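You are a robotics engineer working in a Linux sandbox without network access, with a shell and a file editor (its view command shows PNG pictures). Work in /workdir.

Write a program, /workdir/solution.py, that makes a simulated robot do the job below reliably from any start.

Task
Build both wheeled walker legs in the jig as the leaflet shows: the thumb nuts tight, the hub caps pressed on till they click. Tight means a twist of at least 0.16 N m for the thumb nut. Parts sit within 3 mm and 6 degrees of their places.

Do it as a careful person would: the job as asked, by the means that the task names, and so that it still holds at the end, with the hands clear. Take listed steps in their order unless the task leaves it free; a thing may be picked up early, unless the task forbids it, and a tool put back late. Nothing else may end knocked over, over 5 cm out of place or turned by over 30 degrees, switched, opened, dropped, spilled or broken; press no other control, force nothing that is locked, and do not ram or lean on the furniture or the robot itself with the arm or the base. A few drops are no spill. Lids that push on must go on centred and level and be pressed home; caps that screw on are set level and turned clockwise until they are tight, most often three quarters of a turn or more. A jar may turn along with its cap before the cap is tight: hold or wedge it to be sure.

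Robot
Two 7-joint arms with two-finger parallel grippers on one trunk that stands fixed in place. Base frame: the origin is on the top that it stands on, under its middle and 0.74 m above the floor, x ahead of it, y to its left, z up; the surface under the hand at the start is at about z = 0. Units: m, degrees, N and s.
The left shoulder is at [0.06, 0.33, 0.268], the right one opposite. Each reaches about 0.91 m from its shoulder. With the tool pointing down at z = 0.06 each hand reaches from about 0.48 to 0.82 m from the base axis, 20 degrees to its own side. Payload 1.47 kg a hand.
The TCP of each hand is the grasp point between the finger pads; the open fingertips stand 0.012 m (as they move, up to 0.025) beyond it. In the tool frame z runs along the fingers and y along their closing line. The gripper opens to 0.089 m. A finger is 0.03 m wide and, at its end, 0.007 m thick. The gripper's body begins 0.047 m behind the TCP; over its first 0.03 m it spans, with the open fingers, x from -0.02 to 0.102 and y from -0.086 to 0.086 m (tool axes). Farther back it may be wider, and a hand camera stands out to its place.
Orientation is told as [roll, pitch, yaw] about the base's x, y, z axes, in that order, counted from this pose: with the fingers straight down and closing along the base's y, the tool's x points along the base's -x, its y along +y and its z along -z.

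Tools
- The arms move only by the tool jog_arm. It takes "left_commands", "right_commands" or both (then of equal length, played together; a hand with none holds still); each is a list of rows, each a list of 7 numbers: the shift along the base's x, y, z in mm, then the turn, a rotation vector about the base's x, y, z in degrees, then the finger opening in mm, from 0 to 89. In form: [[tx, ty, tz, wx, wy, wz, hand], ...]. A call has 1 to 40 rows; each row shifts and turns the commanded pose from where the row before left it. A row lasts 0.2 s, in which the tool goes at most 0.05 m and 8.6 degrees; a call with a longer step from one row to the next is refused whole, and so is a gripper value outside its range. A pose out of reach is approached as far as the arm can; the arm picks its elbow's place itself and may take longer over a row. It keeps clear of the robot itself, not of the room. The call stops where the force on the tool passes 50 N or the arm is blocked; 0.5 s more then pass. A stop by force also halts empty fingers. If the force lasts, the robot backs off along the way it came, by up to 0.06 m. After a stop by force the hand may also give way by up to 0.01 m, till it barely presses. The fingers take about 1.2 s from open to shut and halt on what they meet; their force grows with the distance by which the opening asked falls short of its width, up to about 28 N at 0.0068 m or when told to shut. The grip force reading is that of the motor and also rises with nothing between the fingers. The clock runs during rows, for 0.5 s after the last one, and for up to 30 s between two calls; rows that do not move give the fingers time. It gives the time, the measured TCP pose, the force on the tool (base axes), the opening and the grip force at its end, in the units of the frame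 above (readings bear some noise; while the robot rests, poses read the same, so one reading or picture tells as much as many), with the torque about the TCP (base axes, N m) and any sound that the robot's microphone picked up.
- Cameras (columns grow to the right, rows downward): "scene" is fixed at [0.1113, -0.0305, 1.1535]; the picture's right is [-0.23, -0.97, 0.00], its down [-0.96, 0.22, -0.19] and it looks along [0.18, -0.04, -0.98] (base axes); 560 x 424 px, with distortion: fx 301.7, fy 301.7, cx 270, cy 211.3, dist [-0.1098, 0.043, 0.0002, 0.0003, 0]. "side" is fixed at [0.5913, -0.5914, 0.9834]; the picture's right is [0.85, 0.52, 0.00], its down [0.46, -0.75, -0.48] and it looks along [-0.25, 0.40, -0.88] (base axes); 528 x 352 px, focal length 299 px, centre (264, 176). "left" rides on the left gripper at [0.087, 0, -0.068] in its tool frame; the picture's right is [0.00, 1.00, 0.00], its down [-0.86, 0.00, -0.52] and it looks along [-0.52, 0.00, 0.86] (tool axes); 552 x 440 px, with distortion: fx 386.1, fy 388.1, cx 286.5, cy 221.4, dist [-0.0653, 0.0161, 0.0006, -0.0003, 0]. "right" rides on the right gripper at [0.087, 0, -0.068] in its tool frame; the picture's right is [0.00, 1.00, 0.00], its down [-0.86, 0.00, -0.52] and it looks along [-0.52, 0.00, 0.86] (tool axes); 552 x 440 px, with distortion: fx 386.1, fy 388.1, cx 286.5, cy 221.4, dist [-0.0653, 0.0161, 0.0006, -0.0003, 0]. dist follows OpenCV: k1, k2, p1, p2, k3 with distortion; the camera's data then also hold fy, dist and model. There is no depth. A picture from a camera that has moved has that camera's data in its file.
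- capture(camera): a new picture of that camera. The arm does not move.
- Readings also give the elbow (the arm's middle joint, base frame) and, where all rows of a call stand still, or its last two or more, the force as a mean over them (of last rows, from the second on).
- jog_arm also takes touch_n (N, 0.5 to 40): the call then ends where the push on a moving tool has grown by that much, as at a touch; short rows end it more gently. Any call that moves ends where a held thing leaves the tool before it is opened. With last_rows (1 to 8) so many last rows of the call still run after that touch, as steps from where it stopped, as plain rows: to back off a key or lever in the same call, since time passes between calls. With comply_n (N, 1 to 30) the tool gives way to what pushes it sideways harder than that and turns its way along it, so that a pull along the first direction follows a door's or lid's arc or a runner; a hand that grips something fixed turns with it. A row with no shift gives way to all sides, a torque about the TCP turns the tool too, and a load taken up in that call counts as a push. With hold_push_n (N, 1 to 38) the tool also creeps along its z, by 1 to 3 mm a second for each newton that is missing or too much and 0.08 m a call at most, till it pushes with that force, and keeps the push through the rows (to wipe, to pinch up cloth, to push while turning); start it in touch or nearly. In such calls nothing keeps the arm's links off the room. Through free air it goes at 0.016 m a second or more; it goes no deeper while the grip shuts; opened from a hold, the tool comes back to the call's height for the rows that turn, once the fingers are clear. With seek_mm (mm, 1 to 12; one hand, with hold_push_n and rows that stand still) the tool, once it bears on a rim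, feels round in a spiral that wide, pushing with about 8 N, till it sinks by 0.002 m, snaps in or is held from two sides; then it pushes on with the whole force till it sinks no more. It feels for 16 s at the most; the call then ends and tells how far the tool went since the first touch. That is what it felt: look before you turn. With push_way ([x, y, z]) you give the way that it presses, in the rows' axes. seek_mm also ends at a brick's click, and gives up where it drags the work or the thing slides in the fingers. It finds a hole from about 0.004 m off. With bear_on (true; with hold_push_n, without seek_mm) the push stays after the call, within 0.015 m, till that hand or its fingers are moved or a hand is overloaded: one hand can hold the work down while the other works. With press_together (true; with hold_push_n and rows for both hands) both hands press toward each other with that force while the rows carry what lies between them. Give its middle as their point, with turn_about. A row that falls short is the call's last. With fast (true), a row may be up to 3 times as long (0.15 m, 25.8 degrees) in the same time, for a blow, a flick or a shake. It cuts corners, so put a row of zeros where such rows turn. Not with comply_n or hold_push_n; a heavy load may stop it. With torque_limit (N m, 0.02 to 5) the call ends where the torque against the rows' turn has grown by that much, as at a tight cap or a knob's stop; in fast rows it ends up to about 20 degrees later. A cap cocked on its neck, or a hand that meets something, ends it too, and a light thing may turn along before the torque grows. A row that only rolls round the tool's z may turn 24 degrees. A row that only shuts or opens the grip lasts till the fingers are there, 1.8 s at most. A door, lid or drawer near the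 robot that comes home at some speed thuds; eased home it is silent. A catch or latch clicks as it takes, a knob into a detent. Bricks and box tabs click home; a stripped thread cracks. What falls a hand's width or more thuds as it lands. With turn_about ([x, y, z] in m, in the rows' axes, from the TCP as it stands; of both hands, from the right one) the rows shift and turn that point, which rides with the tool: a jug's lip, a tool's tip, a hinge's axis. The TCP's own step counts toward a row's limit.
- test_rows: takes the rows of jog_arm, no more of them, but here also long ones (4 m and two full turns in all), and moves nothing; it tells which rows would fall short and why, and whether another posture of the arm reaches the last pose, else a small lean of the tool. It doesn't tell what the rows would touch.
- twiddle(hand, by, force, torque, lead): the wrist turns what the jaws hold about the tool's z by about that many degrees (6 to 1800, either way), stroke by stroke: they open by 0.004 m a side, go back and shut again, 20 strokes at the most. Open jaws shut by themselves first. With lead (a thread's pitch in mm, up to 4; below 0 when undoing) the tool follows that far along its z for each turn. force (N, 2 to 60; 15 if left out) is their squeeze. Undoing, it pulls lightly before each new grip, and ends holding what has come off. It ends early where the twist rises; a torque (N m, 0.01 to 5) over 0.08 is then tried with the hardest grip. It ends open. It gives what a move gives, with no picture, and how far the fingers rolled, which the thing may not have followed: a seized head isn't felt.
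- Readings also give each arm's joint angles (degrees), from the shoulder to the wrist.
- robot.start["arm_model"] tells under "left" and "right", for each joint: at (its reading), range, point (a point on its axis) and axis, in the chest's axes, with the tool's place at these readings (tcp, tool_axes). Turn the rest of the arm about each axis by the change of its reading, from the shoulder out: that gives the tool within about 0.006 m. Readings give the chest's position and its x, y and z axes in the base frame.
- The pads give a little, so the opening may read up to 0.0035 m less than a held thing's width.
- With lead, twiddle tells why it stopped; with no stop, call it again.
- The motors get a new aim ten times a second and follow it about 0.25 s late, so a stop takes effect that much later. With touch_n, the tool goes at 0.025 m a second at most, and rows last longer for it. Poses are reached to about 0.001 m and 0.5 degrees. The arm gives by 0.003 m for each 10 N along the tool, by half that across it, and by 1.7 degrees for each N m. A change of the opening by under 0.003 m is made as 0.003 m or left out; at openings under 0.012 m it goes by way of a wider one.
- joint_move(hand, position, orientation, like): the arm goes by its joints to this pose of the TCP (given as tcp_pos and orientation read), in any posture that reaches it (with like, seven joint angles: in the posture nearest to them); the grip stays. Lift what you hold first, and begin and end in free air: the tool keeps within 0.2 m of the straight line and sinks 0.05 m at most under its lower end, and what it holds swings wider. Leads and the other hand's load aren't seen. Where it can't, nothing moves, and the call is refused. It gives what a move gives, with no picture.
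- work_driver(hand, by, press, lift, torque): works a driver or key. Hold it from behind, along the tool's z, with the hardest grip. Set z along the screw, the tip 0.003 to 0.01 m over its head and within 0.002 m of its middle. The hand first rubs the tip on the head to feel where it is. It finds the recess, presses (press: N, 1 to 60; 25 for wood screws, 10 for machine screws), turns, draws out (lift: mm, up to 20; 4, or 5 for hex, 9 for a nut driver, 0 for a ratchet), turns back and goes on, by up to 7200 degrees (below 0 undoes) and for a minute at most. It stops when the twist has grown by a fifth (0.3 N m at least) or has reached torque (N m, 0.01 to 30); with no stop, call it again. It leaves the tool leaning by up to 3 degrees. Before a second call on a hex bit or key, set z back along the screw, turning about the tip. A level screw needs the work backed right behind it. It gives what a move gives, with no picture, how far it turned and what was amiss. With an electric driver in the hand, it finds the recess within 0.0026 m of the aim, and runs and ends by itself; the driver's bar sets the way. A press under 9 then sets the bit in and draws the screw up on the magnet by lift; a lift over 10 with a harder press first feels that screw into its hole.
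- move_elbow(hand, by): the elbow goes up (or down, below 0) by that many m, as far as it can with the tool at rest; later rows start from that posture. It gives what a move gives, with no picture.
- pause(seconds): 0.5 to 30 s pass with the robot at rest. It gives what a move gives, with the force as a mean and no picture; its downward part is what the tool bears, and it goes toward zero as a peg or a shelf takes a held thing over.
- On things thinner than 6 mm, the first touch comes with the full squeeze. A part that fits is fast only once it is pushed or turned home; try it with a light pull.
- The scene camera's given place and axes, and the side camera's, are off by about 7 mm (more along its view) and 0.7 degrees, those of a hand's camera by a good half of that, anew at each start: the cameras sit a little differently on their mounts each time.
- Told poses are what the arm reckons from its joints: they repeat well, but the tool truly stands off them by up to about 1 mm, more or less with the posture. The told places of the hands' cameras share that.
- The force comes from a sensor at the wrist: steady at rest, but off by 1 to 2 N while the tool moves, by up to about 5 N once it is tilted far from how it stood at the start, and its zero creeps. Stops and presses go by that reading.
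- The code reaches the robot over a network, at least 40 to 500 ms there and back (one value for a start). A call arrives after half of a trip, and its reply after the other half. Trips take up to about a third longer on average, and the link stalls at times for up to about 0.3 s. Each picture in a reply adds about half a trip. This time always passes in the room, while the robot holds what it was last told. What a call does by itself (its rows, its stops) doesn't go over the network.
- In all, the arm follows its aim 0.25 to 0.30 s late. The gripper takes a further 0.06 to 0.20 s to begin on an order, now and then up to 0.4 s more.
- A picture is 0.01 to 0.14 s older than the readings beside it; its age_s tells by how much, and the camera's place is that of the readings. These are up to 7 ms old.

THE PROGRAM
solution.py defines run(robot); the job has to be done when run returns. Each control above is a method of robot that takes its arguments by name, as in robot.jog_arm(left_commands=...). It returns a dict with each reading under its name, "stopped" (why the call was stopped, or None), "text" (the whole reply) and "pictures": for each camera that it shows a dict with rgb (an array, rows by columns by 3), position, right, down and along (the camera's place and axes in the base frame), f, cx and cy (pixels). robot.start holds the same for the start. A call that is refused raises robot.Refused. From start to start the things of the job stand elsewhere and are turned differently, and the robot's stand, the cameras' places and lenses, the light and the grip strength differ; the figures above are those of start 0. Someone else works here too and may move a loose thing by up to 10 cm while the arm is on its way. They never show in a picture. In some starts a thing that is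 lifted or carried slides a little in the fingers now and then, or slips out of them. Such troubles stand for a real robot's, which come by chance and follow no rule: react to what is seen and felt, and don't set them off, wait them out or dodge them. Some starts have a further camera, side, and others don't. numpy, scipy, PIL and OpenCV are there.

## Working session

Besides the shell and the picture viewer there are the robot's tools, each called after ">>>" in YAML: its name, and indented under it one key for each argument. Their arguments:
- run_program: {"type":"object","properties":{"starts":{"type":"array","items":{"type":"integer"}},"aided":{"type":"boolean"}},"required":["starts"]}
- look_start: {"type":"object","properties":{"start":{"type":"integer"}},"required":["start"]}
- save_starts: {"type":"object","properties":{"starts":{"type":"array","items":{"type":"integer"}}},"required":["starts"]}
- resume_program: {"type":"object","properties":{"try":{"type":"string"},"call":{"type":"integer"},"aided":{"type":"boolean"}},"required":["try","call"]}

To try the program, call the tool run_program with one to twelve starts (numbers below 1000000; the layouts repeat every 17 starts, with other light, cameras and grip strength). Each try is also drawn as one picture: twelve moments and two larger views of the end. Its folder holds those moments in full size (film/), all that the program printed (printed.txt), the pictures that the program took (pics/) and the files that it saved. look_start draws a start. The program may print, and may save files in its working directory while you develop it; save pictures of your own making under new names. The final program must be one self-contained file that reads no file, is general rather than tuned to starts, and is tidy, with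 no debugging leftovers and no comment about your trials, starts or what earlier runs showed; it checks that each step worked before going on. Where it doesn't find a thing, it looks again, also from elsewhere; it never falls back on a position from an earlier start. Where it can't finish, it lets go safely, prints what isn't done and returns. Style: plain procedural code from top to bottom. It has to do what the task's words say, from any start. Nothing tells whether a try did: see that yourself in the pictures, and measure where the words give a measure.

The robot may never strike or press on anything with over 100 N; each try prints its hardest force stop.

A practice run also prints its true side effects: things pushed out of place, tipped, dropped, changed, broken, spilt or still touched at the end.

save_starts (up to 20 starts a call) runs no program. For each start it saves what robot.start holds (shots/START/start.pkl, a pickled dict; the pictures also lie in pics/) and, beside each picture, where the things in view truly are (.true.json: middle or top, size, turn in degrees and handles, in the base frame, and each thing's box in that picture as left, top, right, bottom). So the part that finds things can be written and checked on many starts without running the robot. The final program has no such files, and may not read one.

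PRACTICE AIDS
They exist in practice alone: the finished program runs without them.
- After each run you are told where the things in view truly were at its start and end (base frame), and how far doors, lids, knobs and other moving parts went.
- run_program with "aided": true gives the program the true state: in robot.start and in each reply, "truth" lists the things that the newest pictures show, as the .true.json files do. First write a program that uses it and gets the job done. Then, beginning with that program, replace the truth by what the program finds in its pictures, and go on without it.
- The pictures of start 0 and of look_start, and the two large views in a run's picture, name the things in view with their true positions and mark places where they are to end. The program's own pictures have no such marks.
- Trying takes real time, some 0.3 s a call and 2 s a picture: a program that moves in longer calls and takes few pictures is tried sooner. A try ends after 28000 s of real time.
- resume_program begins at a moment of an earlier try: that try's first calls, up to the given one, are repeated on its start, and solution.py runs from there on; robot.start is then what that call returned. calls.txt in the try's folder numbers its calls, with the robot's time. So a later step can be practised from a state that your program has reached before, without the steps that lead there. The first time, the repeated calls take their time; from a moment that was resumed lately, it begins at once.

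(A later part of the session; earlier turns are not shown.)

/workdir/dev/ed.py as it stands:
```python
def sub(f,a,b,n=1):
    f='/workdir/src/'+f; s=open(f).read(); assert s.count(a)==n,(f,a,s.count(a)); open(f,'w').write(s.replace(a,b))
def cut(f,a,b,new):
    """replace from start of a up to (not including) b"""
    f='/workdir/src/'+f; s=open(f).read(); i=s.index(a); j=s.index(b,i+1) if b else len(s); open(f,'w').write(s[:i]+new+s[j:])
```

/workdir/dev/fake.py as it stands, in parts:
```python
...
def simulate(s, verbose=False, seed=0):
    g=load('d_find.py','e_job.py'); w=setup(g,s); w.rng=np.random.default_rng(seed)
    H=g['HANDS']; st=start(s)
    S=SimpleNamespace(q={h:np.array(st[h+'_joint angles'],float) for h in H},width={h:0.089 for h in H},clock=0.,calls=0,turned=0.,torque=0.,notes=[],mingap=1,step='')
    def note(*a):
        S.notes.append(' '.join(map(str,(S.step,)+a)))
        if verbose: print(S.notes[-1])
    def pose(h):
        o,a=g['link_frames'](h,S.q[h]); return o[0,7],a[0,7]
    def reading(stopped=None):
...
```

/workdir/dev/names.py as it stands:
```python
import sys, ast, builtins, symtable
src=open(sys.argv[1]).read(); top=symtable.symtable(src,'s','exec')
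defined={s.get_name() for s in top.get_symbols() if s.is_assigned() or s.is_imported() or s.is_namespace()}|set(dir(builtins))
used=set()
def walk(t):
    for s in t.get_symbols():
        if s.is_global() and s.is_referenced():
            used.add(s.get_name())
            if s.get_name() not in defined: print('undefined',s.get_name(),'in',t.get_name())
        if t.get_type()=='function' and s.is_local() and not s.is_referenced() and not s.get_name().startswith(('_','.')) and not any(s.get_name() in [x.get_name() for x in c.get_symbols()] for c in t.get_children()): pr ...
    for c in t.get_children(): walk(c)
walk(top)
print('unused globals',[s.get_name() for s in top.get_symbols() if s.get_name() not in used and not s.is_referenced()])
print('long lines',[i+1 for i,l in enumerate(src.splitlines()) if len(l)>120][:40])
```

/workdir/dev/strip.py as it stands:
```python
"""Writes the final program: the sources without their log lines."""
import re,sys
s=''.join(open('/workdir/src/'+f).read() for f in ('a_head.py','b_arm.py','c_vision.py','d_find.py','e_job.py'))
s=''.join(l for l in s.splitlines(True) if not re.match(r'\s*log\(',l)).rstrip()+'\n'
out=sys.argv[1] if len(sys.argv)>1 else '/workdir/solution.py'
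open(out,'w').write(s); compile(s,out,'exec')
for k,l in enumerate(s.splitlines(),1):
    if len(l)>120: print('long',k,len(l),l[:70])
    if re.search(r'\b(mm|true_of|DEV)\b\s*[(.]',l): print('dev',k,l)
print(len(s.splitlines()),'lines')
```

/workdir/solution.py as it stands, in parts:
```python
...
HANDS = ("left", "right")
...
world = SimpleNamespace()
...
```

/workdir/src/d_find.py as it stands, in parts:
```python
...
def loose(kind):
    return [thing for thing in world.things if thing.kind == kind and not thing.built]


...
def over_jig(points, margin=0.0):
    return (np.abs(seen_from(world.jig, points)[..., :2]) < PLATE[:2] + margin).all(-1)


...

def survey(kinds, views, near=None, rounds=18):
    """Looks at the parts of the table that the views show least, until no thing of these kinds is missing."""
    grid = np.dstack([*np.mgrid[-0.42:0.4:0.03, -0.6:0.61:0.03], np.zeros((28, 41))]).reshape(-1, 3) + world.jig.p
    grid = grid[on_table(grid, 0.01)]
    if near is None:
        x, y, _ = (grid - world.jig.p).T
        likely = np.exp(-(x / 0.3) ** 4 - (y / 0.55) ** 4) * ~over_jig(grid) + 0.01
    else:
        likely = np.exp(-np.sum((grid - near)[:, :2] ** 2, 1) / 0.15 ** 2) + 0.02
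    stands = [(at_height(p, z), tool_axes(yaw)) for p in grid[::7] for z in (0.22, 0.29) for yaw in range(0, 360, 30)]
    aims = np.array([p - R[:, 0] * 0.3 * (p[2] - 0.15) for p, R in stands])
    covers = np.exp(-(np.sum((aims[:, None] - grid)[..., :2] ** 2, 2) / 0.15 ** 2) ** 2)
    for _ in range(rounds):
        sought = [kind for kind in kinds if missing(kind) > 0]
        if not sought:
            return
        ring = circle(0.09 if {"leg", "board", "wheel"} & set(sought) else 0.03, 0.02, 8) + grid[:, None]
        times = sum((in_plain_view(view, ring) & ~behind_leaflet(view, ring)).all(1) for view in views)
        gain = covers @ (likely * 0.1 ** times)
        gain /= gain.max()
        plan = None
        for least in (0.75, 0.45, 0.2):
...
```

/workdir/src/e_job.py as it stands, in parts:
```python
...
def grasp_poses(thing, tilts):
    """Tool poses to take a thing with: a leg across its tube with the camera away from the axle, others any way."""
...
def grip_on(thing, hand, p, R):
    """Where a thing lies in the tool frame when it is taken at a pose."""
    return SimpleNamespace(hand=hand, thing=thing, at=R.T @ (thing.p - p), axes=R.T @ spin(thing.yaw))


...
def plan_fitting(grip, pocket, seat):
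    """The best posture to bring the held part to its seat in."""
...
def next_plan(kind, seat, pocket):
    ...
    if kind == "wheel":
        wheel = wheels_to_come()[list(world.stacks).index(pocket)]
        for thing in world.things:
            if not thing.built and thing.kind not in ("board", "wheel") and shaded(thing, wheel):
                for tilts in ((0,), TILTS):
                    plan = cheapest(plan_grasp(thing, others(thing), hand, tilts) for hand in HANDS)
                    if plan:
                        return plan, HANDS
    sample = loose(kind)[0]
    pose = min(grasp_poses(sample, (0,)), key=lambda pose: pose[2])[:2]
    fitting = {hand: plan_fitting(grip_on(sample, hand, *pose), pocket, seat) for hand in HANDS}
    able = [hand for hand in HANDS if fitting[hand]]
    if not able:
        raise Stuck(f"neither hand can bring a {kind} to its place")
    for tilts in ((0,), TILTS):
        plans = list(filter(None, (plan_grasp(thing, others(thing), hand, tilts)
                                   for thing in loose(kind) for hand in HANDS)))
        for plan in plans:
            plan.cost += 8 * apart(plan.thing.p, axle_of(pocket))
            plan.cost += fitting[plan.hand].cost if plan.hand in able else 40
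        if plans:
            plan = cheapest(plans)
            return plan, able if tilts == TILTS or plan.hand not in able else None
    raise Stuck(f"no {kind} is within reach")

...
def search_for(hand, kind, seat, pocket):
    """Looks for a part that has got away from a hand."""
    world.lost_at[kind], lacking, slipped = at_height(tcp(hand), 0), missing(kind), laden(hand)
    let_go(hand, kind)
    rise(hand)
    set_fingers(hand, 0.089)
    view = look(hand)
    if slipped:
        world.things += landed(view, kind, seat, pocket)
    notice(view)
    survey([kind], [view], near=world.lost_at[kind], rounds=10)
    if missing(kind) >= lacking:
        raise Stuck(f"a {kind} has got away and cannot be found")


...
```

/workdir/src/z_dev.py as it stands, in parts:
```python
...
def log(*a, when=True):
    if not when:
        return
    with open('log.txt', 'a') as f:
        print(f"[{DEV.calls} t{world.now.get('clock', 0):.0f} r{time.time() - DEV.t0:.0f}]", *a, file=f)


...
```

>>> run_program:
  starts: [153,157,161,164,135,137,139,145,158,143]
  aided: true

```text
start 153: the program ran to its end; ended at 630 s after 377 calls; force stops 0; side effects: none; picture: runs/018_start153/film.png
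truly, at the start (base frame, m): walker leg middle [0.386, -0.331, 0.045], turned -98.0 degrees; spacer middle [0.441, 0.179, 0.026], turned -95.0 degrees; ball bearing middle [0.446, 0.237, 0.024], turned -95.0 degrees; walker wheel middle [0.127, 0.144, 0.018], turned 109.0 degrees; ball bearing middle [0.45, 0.295, 0.024], turned -95.0 degrees; walker leg middle [0.31, -0.399, 0.045], turned -90.0 degrees; spacer middle [0.585, -0.465, 0.026], turned -120.0 degrees; ball bearing middle [0.556, -0.515, 0.024], turned -120.0 degrees; walker wheel middle [0.412, 0.06, 0.018], turned -83.0 degrees; ball bearing middle [0.527, -0.565, 0.024], turned -120.0 degrees; thumb nut middle [0.348, 0.183, 0.006], turned 147.0 degrees; hub cap middle [0.539, 0.198, 0.013], turned 164.0 degrees; thumb nut middle [0.268, -0.575, 0.006], turned 3.0 degrees; hub cap middle [0.276, -0.489, 0.013], turned -62.0 degrees; right parts board middle [0.556, -0.515, 0.013], turned -120.0 degrees; walker leaflet middle [0.679, -0.16, 0.133], turned -90.0 degrees
truly, at the end (base frame, m): walker leg middle [0.391, -0.088, 0.057], turned -90.0 degrees; ball bearing middle [0.446, 0.237, 0.024], turned -95.0 degrees; walker wheel middle [0.127, 0.144, 0.018], turned 109.0 degrees; walker leg middle [0.39, -0.232, 0.057], turned -90.0 degrees; spacer middle [0.399, -0.613, 0.006], turned 115.0 degrees; ball bearing middle [0.327, -0.143, 0.016], turned -94.0 degrees; walker wheel middle [0.202, -0.082, 0.038], turned 174.0 degrees; ball bearing middle [0.471, -0.534, 0.004], turned -38.0 degrees; thumb nut middle [0.337, 0.202, 0.006], turned -164.0 degrees; hub cap middle [0.446, -0.144, 0.025], turned -79.0 degrees; thumb nut middle [0.338, -0.786, 0.013], turned 122.0 degrees; hub cap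 middle [0.107, -0.401, 0.023], turned 16.0 degrees; right parts board middle [0.556, -0.515, 0.013], turned -120.0 degrees; left parts board middle [0.446, 0.237, 0.013], turned -95.0 degrees

start 157: the program ran to its end; ended at 586 s after 349 calls; force stops 0; side effects: none; picture: runs/018_start157/film.png
truly, at the start (base frame, m): walker leg middle [0.341, -0.316, 0.045], turned -81.0 degrees; spacer middle [0.362, 0.227, 0.026], turned -72.0 degrees; ball bearing middle [0.344, 0.282, 0.024], turned -72.0 degrees; walker wheel middle [0.128, 0.129, 0.018], turned 17.0 degrees; ball bearing middle [0.327, 0.337, 0.024], turned -72.0 degrees; walker leg middle [0.2, -0.556, 0.045], turned 152.0 degrees; spacer middle [0.335, -0.418, 0.026], turned -84.0 degrees; ball bearing middle [0.341, -0.476, 0.024], turned -84.0 degrees; walker wheel middle [0.405, 0.087, 0.018], turned -152.0 degrees; ball bearing middle [0.348, -0.534, 0.024], turned -84.0 degrees; thumb nut middle [0.282, 0.159, 0.006], turned -118.0 degrees; hub cap middle [0.562, 0.207, 0.013], turned 169.0 degrees; thumb nut middle [0.6, -0.442, 0.006], turned 7.0 degrees; hub cap middle [0.517, -0.562, 0.013], turned 70.0 degrees; right parts board middle [0.341, -0.476, 0.013], turned -84.0 degrees; walker leaflet middle [0.629, -0.11, 0.133], turned -90.0 degrees
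truly, at the end (base frame, m):

start 161: the program ran to its end; ended at 679 s after 355 calls; force stops 0; side effects: none; picture: runs/018_start161/film.png
truly, at the start (base frame, m): walker leg middle [0.389, -0.209, 0.045], turned 87.0 degrees; spacer middle [0.476, 0.32, 0.026], turned -60.0 degrees; ball bearing middle [0.447, 0.37, 0.024], turned -60.0 degrees; walker wheel middle [0.235, 0.219, 0.018], turned 125.0 degrees; ball bearing middle [0.418, 0.42, 0.024], turned -60.0 degrees; walker leg middle [0.27, -0.417, 0.045], turned 176.0 degrees; spacer middle [0.454, -0.291, 0.026], turned -84.0 degrees; ball bearing middle [0.46, -0.348, 0.024], turned -84.0 degrees; walker wheel middle [0.48, 0.154, 0.018], turned -96.0 degrees; ball bearing middle [0.466, -0.406, 0.024], turned -84.0 degrees; thumb nut middle [0.356, 0.133, 0.006], turned 46.0 degrees; hub cap middle [0.623, 0.269, 0.013], turned 103.0 degrees; thumb nut middle [0.333, -0.398, 0.006], turned 85.0 degrees; hub cap middle [0.424, -0.481, 0.013], turned 14.0 degrees; walker leaflet middle [0.678, -0.078, 0.133], turned -89.0 degrees; right parts board middle [0.46, -0.348, 0.013], turned -84.0 degrees
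truly, at the end (base frame, m): walker leg middle [0.391, 0.009, 0.058], turned -90.0 degrees; spacer middle [0.307, -0.012, 0.018], turned -104.0 degrees; ball bearing middle [0.3, 0.166, 0.004], turned -14.0 degrees; walker wheel middle [0.235, 0.219, 0.018], turned 125.0 degrees; ball bearing middle [0.418, 0.42, 0.024], turned -60.0 degrees; walker leg middle [0.39, -0.132, 0.057], turned -90.0 degrees; spacer middle [0.39, -0.098, 0.018], turned -99.0 degrees; ball bearing middle [0.427, -0.659, 0.004], turned -40.0 degrees; walker wheel middle [0.287, 0.068, 0.049], turned -76.0 degrees; ball bearing middle [0.466, -0.406, 0.024], turned -84.0 degrees; hub cap middle [0.44, 0.285, 0.023], turned 172.0 degrees; thumb nut middle [0.345, -0.377, 0.013], turned 76.0 degrees; hub cap middle [0.396, -0.445, 0.013], turned 3.0 degrees; right parts board middle [0.46, -0.348, 0.013], turned -84.0 degrees; left parts board middle [0.447, 0.37, 0.013], turned -60.0 degrees; walker leaflet middle [0.678, -0.078, 0.133], turned -89.0 degrees

start 164: the program ran to its end; ended at 775 s after 389 calls; force stops 0; side effects: none; picture: runs/018_start164/film.png
truly, at the start (base frame, m): walker leg middle [0.176, -0.157, 0.045], turned 78.0 degrees; spacer middle [0.4, 0.297, 0.026], turned -95.0 degrees; ball bearing middle [0.405, 0.355, 0.024], turned -95.0 degrees; walker wheel middle [0.214, 0.426, 0.018], turned -143.0 degrees; ball bearing middle [0.409, 0.412, 0.024], turned -95.0 degrees; walker leg middle [0.265, -0.246, 0.045], turned -95.0 degrees; spacer middle [0.331, -0.369, 0.026], turned -99.0 degrees; ball bearing middle [0.322, -0.426, 0.024], turned -99.0 degrees; walker wheel middle [0.415, 0.164, 0.018], turned -141.0 degrees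; ball bearing middle [0.313, -0.484, 0.024], turned -99.0 degrees; thumb nut middle [0.569, 0.276, 0.006], turned 9.0 degrees; hub cap middle [0.174, 0.158, 0.013], turned 136.0 degrees; thumb nut middle [0.458, -0.239, 0.006], turned 81.0 degrees; hub cap middle [0.469, -0.494, 0.013], turned 119.0 degrees; walker leaflet middle [0.624, -0.065, 0.133], turned -92.0 degrees; right parts board middle [0.322, -0.426, 0.013], turned -99.0 degrees
truly, at the end (base frame, m):

start 135: the program ran to its end; ended at 246 s after 135 calls; force stops 0; side effects: none; picture: runs/018_start135/film.png
truly, at the start (base frame, m): walker leg middle [0.394, -0.223, 0.045], turned -90.0 degrees; spacer middle [0.416, 0.315, 0.026], turned -84.0 degrees; ball bearing middle [0.41, 0.373, 0.024], turned -84.0 degrees; walker wheel middle [0.25, 0.386, 0.018], turned -44.0 degrees; ball bearing middle [0.404, 0.431, 0.024], turned -84.0 degrees; walker leg middle [0.568, -0.411, 0.045], turned 173.0 degrees; spacer middle [0.458, -0.426, 0.026], turned -111.0 degrees; ball bearing middle [0.437, -0.48, 0.024], turned -111.0 degrees; walker wheel middle [0.452, 0.159, 0.018], turned -89.0 degrees; ball bearing middle [0.416, -0.534, 0.024], turned -111.0 degrees; thumb nut middle [0.243, 0.099, 0.006], turned 163.0 degrees; hub cap middle [0.528, 0.317, 0.013], turned -122.0 degrees; thumb nut middle [0.311, -0.365, 0.006], turned 81.0 degrees; hub cap middle [0.286, -0.492, 0.013], turned -16.0 degrees; walker leaflet middle [0.661, -0.033, 0.133], turned -86.0 degrees; right parts board middle [0.437, -0.48, 0.013], turned -111.0 degrees
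truly, at the end (base frame, m): walker leg middle [0.392, -0.227, 0.045], turned -93.0 degrees; spacer middle [0.416, 0.315, 0.026], turned -84.0 degrees; ball bearing middle [0.41, 0.373, 0.024], turned -84.0 degrees; walker wheel middle [0.25, 0.386, 0.018], turned -44.0 degrees; ball bearing middle [0.404, 0.431, 0.024], turned -84.0 degrees; walker leg middle [0.41, -0.222, 0.026], turned -132.0 degrees; spacer middle [0.458, -0.426, 0.026], turned -111.0 degrees; ball bearing middle [0.437, -0.48, 0.024], turned -111.0 degrees; walker wheel middle [0.452, 0.159, 0.018], turned -89.0 degrees; ball bearing middle [0.416, -0.534, 0.024], turned -111.0 degrees; thumb nut middle [0.243, 0.099, 0.006], turned 163.0 degrees; hub cap middle [0.528, 0.317, 0.013], turned -122.0 degrees; thumb nut middle [0.311, -0.365, 0.006], turned 81.0 degrees; hub cap middle [0.286, -0.492, 0.013], turned -16.0 degrees; right parts board middle [0.437, -0.48, 0.013], turned -111.0 degrees; walker leaflet middle [0.661, -0.033, 0.133], turned -86.0 degrees

start 137: the program ran to its end; ended at 271 s after 158 calls; force stops 0; side effects: none; picture: runs/018_start137/film.png
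truly, at the start (base frame, m): walker leg middle [0.397, -0.22, 0.045], turned -88.0 degrees; spacer middle [0.443, 0.304, 0.026], turned -90.0 degrees; ball bearing middle [0.444, 0.362, 0.024], turned -90.0 degrees; walker wheel middle [0.206, 0.231, 0.018], turned -154.0 degrees; ball bearing middle [0.444, 0.42, 0.024], turned -90.0 degrees; walker leg middle [0.423, -0.298, 0.045], turned -87.0 degrees; spacer middle [0.435, -0.371, 0.026], turned -94.0 degrees; ball bearing middle [0.431, -0.429, 0.024], turned -94.0 degrees; walker wheel middle [0.398, 0.141, 0.018], turned -117.0 degrees; ball bearing middle [0.426, -0.487, 0.024], turned -94.0 degrees; thumb nut middle [0.217, 0.089, 0.006], turned 112.0 degrees; hub cap middle [0.677, 0.299, 0.013], turned 150.0 degrees; hub cap middle [0.548, -0.374, 0.013], turned -5.0 degrees; right parts board middle [0.431, -0.429, 0.013], turned -94.0 degrees; walker leaflet middle [0.679, -0.06, 0.133], turned -90.0 degrees
truly, at the end (base frame, m): walker leg middle [0.385, -0.237, 0.045], turned -95.0 degrees; spacer middle [0.443, 0.304, 0.026], turned -90.0 degrees; ball bearing middle [0.444, 0.362, 0.024], turned -90.0 degrees; walker wheel middle [0.206, 0.231, 0.018], turned -154.0 degrees; ball bearing middle [0.444, 0.42, 0.024], turned -90.0 degrees; walker leg middle [0.423, -0.298, 0.045], turned -87.0 degrees; spacer middle [0.435, -0.371, 0.026], turned -94.0 degrees; ball bearing middle [0.431, -0.429, 0.024], turned -94.0 degrees; walker wheel middle [0.398, 0.141, 0.018], turned -117.0 degrees; ball bearing middle [0.426, -0.487, 0.024], turned -94.0 degrees; thumb nut middle [0.217, 0.089, 0.006], turned 112.0 degrees; hub cap middle [0.677, 0.299, 0.013], turned 150.0 degrees; thumb nut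 middle [0.271, -0.474, 0.006], turned -174.0 degrees; hub cap middle [0.548, -0.374, 0.013], turned -5.0 degrees; right parts board middle [0.431, -0.429, 0.013], turned -94.0 degrees; walker leaflet middle [0.679, -0.06, 0.133], turned -90.0 degrees

start 139: the program ran to its end; ended at 188 s after 108 calls; force stops 0; side effects: none; picture: runs/018_start139/film.png
truly, at the start (base frame, m): walker leg middle [0.327, -0.177, 0.045], turned -90.0 degrees; spacer middle [0.432, 0.364, 0.026], turned -82.0 degrees; ball bearing middle [0.423, 0.421, 0.024], turned -82.0 degrees; walker wheel middle [0.251, 0.447, 0.018], turned 19.0 degrees; ball bearing middle [0.415, 0.479, 0.024], turned -82.0 degrees; walker leg middle [0.297, -0.373, 0.045], turned 172.0 degrees; spacer middle [0.412, -0.259, 0.026], turned -92.0 degrees; ball bearing middle [0.41, -0.317, 0.024], turned -92.0 degrees; walker wheel middle [0.405, 0.188, 0.018], turned -66.0 degrees; ball bearing middle [0.408, -0.375, 0.024], turned -92.0 degrees; thumb nut middle [0.542, 0.294, 0.006], turned 91.0 degrees; hub cap middle [0.593, 0.369, 0.013], turned 17.0 degrees; thumb nut middle [0.6, -0.315, 0.006], turned -30.0 degrees; hub cap middle [0.195, -0.359, 0.013], turned -148.0 degrees; walker leaflet middle [0.608, 0.002, 0.133], turned -88.0 degrees; right parts board middle [0.41, -0.317, 0.013], turned -92.0 degrees
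truly, at the end (base frame, m): walker leg middle [0.358, -0.032, 0.027], turned -176.0 degrees; spacer middle [0.432, 0.364, 0.026], turned -82.0 degrees; ball bearing middle [0.423, 0.421, 0.024], turned -82.0 degrees; walker wheel middle [0.251, 0.447, 0.018], turned 19.0 degrees; ball bearing middle [0.415, 0.479, 0.024], turned -82.0 degrees; walker leg middle [0.297, -0.373, 0.045], turned 172.0 degrees; spacer middle [0.412, -0.259, 0.026], turned -92.0 degrees; ball bearing middle [0.41, -0.317, 0.024], turned -92.0 degrees; walker wheel middle [0.405, 0.188, 0.018], turned -66.0 degrees; ball bearing middle [0.408, -0.375, 0.024], turned -92.0 degrees; thumb nut middle [0.542, 0.294, 0.006], turned 91.0 degrees; hub cap middle [0.593, 0.369, 0.013], turned 17.0 degrees; thumb nut middle [0.6, -0.315, 0.006], turned -30.0 degrees; hub cap middle [0.195, -0.359, 0.013], turned -148.0 degrees; walker leaflet middle [0.608, 0.002, 0.133], turned -88.0 degrees; left parts board middle [0.423, 0.421, 0.013], turned -82.0 degrees

start 145: the program ran to its end; ended at 245 s after 137 calls; force stops 0; side effects: none; picture: runs/018_start145/film.png
truly, at the start (base frame, m): walker leg middle [0.305, -0.166, 0.045], turned -96.0 degrees; spacer middle [0.391, 0.331, 0.026], turned -98.0 degrees; ball bearing middle [0.399, 0.388, 0.024], turned -98.0 degrees; walker wheel middle [0.211, 0.404, 0.018], turned -16.0 degrees; ball bearing middle [0.407, 0.446, 0.024], turned -98.0 degrees; walker leg middle [0.31, -0.255, 0.045], turned -86.0 degrees; spacer middle [0.354, -0.337, 0.026], turned -73.0 degrees; ball bearing middle [0.371, -0.392, 0.024], turned -73.0 degrees; walker wheel middle [0.42, 0.205, 0.018], turned -90.0 degrees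; ball bearing middle [0.388, -0.448, 0.024], turned -73.0 degrees; thumb nut middle [0.218, 0.145, 0.006], turned -40.0 degrees; hub cap middle [0.524, 0.415, 0.013], turned -148.0 degrees; thumb nut middle [0.259, -0.327, 0.006], turned 38.0 degrees; hub cap middle [0.503, -0.246, 0.013], turned 164.0 degrees; walker leaflet middle [0.626, 0.031, 0.133], turned -92.0 degrees; right parts board middle [0.371, -0.392, 0.013], turned -73.0 degrees
truly, at the end (base frame, m): walker leg middle [0.376, -0.082, 0.027], turned -164.0 degrees; spacer middle [0.391, 0.331, 0.026], turned -98.0 degrees; ball bearing middle [0.399, 0.388, 0.024], turned -98.0 degrees; walker wheel middle [0.211, 0.404, 0.018], turned -16.0 degrees; ball bearing middle [0.407, 0.446, 0.024], turned -98.0 degrees; walker leg middle [0.343, -0.202, 0.015], turned -167.0 degrees; spacer middle [0.354, -0.337, 0.026], turned -73.0 degrees; ball bearing middle [0.371, -0.392, 0.024], turned -73.0 degrees; walker wheel middle [0.42, 0.205, 0.018], turned -90.0 degrees; ball bearing middle [0.388, -0.448, 0.024], turned -73.0 degrees; thumb nut middle [0.218, 0.145, 0.006], turned -40.0 degrees; hub cap middle [0.524, 0.415, 0.013], turned -148.0 degrees; thumb nut middle [0.259, -0.327, 0.006], turned 38.0 degrees; hub cap middle [0.503, -0.246, 0.013], turned 164.0 degrees; right parts board middle [0.371, -0.392, 0.013], turned -73.0 degrees; left parts board middle [0.399, 0.388, 0.013], turned -98.0 degrees

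start 158: the program ran to its end; ended at 248 s after 150 calls; force stops 0; side effects: none; picture: runs/018_start158/film.png
truly, at the start (base frame, m): walker leg middle [0.495, -0.435, 0.045], turned -162.0 degrees; spacer middle [0.54, 0.347, 0.026], turned -54.0 degrees; ball bearing middle [0.506, 0.394, 0.024], turned -54.0 degrees; walker wheel middle [0.227, 0.452, 0.018], turned 116.0 degrees; ball bearing middle [0.472, 0.44, 0.024], turned -54.0 degrees; walker leg middle [0.241, -0.18, 0.045], turned -122.0 degrees; spacer middle [0.314, -0.368, 0.026], turned -90.0 degrees; ball bearing middle [0.314, -0.426, 0.024], turned -90.0 degrees; walker wheel middle [0.057, 0.174, 0.018], turned -169.0 degrees; ball bearing middle [0.313, -0.484, 0.024], turned -90.0 degrees; thumb nut middle [0.171, -0.032, 0.006], turned 163.0 degrees; hub cap middle [0.372, 0.176, 0.013], turned 149.0 degrees; thumb nut middle [0.236, -0.3, 0.006], turned 151.0 degrees; hub cap middle [0.214, -0.376, 0.013], turned -78.0 degrees; walker leaflet middle [0.615, -0.01, 0.133], turned -92.0 degrees; right parts board middle [0.314, -0.426, 0.013], turned -90.0 degrees
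truly, at the end (base frame, m): walker leg middle [0.355, -0.097, 0.071], turned -87.0 degrees; walker wheel middle [0.227, 0.452, 0.018], turned 116.0 degrees; walker leg middle [0.188, -0.195, 0.045], turned -105.0 degrees; spacer middle [0.314, -0.368, 0.026], turned -90.0 degrees; ball bearing middle [0.314, -0.426, 0.024], turned -90.0 degrees; walker wheel middle [0.057, 0.174, 0.018], turned -169.0 degrees; ball bearing middle [0.313, -0.484, 0.024], turned -90.0 degrees; thumb nut middle [0.171, -0.032, 0.006], turned 163.0 degrees; hub cap middle [0.372, 0.176, 0.013], turned 149.0 degrees; thumb nut middle [0.236, -0.3, 0.006], turned 151.0 degrees; hub cap middle [0.214, -0.376, 0.013], turned -78.0 degrees; walker leaflet middle [0.615, -0.01, 0.133], turned -92.0 degrees; left parts board middle [0.506, 0.394, 0.013], turned -54.0 degrees; right parts board middle [0.314, -0.426, 0.013], turned -90.0 degrees

start 143: the program ran to its end; ended at 212 s after 134 calls; force stops 0; side effects: none; picture: runs/018_start143/film.png
truly, at the start (base frame, m): walker leg middle [0.217, -0.04, 0.045], turned -4.0 degrees; spacer middle [0.435, 0.276, 0.026], turned -99.0 degrees; ball bearing middle [0.444, 0.333, 0.024], turned -99.0 degrees; walker wheel middle [0.095, 0.17, 0.018], turned -16.0 degrees; ball bearing middle [0.452, 0.39, 0.024], turned -99.0 degrees; walker leg middle [0.261, -0.255, 0.045], turned -84.0 degrees; spacer middle [0.56, -0.305, 0.026], turned -111.0 degrees; ball bearing middle [0.539, -0.359, 0.024], turned -111.0 degrees; walker wheel middle [0.426, 0.145, 0.018], turned -30.0 degrees; ball bearing middle [0.518, -0.414, 0.024], turned -111.0 degrees; thumb nut middle [0.338, 0.311, 0.006], turned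 -157.0 degrees; hub cap middle [0.536, 0.275, 0.013], turned 71.0 degrees; thumb nut middle [0.486, -0.194, 0.006], turned -132.0 degrees; hub cap middle [0.354, -0.492, 0.013], turned -24.0 degrees; walker leaflet middle [0.664, -0.015, 0.133], turned -93.0 degrees; right parts board middle [0.539, -0.359, 0.013], turned -111.0 degrees
truly, at the end (base frame, m): walker leg middle [0.166, -0.038, 0.015], turned 74.0 degrees; spacer middle [0.435, 0.276, 0.026], turned -99.0 degrees; ball bearing middle [0.444, 0.333, 0.024], turned -99.0 degrees; walker wheel middle [0.095, 0.17, 0.018], turned -16.0 degrees; ball bearing middle [0.452, 0.39, 0.024], turned -99.0 degrees; walker leg middle [0.386, -0.016, 0.029], turned -66.0 degrees; spacer middle [0.56, -0.305, 0.026], turned -111.0 degrees; ball bearing middle [0.539, -0.359, 0.024], turned -111.0 degrees; walker wheel middle [0.426, 0.145, 0.018], turned -30.0 degrees; ball bearing middle [0.518, -0.414, 0.024], turned -111.0 degrees; thumb nut middle [0.338, 0.311, 0.006], turned -157.0 degrees; hub cap middle [0.536, 0.275, 0.013], turned 71.0 degrees; thumb nut middle [0.486, -0.194, 0.006], turned -132.0 degrees; hub cap middle [0.354, -0.492, 0.013], turned -24.0 degrees; left parts board middle [0.444, 0.333, 0.013], turned -99.0 degrees; walker leaflet middle [0.664, -0.015, 0.133], turned -93.0 degrees
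```

```bash
cd /workdir; python3 - <<'EOF'
import glob,re,json
for f in sorted(glob.glob('runs/018_*/log.txt')):
    for l in open(f):
        if 'FELL' in l:
            m=re.search(r'FELL (\w+) from (\[.*?\]) view (\d+) (.*)',l); t=json.loads(m.group(4)); p=json.loads(m.group(2))
            print(f[9:17],m.group(1),[round(x) for x in p[:2]],m.group(3), *( [t[0]['centre'],'tilt',t[0]['tilt'],t[0]['foot_top_z']] if t else ['?']))
        if 'CRASH' in l or 'Error' in l or 'Stuck:' in l: print(f[9:17],l.strip()[:150])
EOF
```

```text
start135 [106 t197 r322] CRASH Traceback (most recent call last):
start135 leg [481, -256] 125 [0.392, -0.227, 0.045] tilt 0 [0.0, 0.09]
start137 leg [342, -126] 144 [0.385, -0.237, 0.045] tilt 0 [0.0, 0.09]
start137 [158 t271 r435] CRASH Traceback (most recent call last):
start137 <run_path>.Stuck: no leg is within reach
start139 leg [372, -109] 98 [0.358, -0.032, 0.027] tilt 90 [0.01, 0.044]
start139 [108 t188 r297] CRASH Traceback (most recent call last):
start139 <run_path>.Stuck: neither hand can bring a leg to its place
start143 leg [346, -162] 96 [0.388, -0.001, 0.03] tilt 87 [0.01, 0.049]
start143 leg [276, -132] 124 [0.166, -0.038, 0.015] tilt 90 [-0.002, 0.032]
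start145 leg [394, -98] 99 [0.378, -0.088, 0.027] tilt 90 [0.01, 0.044]
start145 leg [367, -213] 127 [0.343, -0.202, 0.015] tilt 90 [-0.002, 0.032]
start153 spacer [354, 39] 154 [0.403, 0.152, 0.006] tilt 0 [0.0, 0.012]
start153 spacer [347, -260] 183 [0.399, -0.613, 0.006] tilt 180 [0.0, 0.012]
start153 bearing [379, -196] 211 [0.327, -0.143, 0.016] tilt 0 [0.012, 0.019]
start153 bearing [441, -452] 238 [0.471, -0.534, 0.004] tilt 180 [0.0, 0.007]
start153 nut [302, 16] 268 [0.337, 0.202, 0.006] tilt 180 [0.0, 0.013]
start153 nut [271, -421] 296 [0.338, -0.786, 0.013] tilt 90 [-0.004, 0.03]
start153 cap [324, -246] 318 [0.108, -0.401, 0.023] tilt 90 [-0.002, 0.048]
start153 cap [335, -127] 339 [0.446, -0.144, 0.025] tilt 0 [0.012, 0.038]
start153 wheel [338, 57] 367 [0.202, -0.082, 0.038] tilt 22 [-0.004, 0.08]
start157 spacer [327, 159] 147 [0.354, 0.208, 0.018] tilt 0 [0.012, 0.024]
start157 spacer [289, -318] 174 ?
start157 bearing [248, 39] 193 ?
start157 bearing [241, -333] 212 [0.228, 0.09, 0.004] tilt 180 [0.0, 0.007]
start157 nut [235, -4] 239 ?
start157 nut [456, -341] 257 ?
start157 cap [289, -102] 284 ?
start157 cap [314, -200] 330 ?
start157 wheel [341, 42] 348 ?
start158 leg [229, -54] 109 [0.188, -0.195, 0.045] tilt 0 [0.0, 0.09]
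start158 leg [390, -155] 140 [0.355, -0.097, 0.071] tilt 0 [0.026, 0.116]
start161 spacer [331, -78] 167 [0.39, -0.098, 0.018] tilt 180 [0.012, 0.024]
start161 spacer [329, 12] 196 [0.307, -0.012, 0.018] tilt 0 [0.012, 0.024]
start161 bearing [329, 92] 224 [0.3, 0.166, 0.004] tilt 0 [0.0, 0.007]
start161 bearing [329, -220] 252 [0.427, -0.659, 0.004] tilt 180 [0.0, 0.007]
start161 nut [380, 111] 271 ?
start161 nut [315, -318] 289 ?
start161 cap [419, 72] 308 ?
start161 cap [360, -331] 326 ?
start161 wheel [376, 64] 345 [0.287, 0.068, 0.049] tilt 37 [-0.011, 0.11]
start164 spacer [335, 211] 185 [0.366, 0.112, 0.01] tilt 42 [-0.002, 0.021]
start164 spacer [311, -200] 213 [0.272, -0.145, 0.006] tilt 0 [0.0, 0.012]
start164 bearing [300, 167] 242 [0.246, 0.133, 0.004] tilt 180 [0.0, 0.007]
start164 bearing [269, -198] 271 [0.729, -0.35, 0.011] tilt 90 [-0.004, 0.026]
start164 nut [450, 201] 289 [0.594, 0.096, 0.009] tilt 180 [0.003, 0.016]
start164 nut [284, -135] 319 [0.273, -0.154, 0.006] tilt 180 [0.0, 0.013]
start164 cap [260, 185] 348 [0.269, 0.555, 0.013] tilt 180 [0.0, 0.026]
start164 cap [273, -225] 369 ?
start164 wheel [364, 142] 388 ?
```

```bash
cd /workdir; cat > /tmp/e.py <<'EOF'
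import sys; sys.path.insert(0,'dev')
from ed import *
sub('e_job.py','''    sample = loose(kind)[0]
    pose = min(grasp_poses(sample, (0,)), key=lambda pose: pose[2])[:2]
    fitting = {hand: plan_fitting(grip_on(sample, hand, *pose), pocket, seat) for hand in HANDS}
''','''    choice = [thing for thing in loose(kind) if over_jig(thing.p)] or loose(kind)
    pose = min(grasp_poses(choice[0], (0,)), key=lambda pose: pose[2])[:2]
    fitting = {hand: plan_fitting(grip_on(choice[0], hand, *pose), pocket, seat) for hand in HANDS}
''')
sub('e_job.py','for thing in loose(kind) for hand in HANDS)))','for thing in choice for hand in HANDS)))')
sub('e_job.py','near=world.lost_at[kind], rounds=10)','near=world.lost_at[kind])')
sub('d_find.py','def survey(kinds, views, near=None, rounds=18):','def survey(kinds, views, near=None):')
sub('d_find.py','''    for _ in range(rounds):
        sought''','''    for _ in range(22):
        sought''')
EOF
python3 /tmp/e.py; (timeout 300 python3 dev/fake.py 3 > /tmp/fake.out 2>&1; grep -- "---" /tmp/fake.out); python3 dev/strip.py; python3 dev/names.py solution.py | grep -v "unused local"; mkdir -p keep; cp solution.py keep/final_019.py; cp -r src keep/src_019
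```

```text
--- 3 seed 0: done clock 854 cpu 33 mingap 0.026 flips 1
1739 lines
unused globals ['run']
long lines []
```

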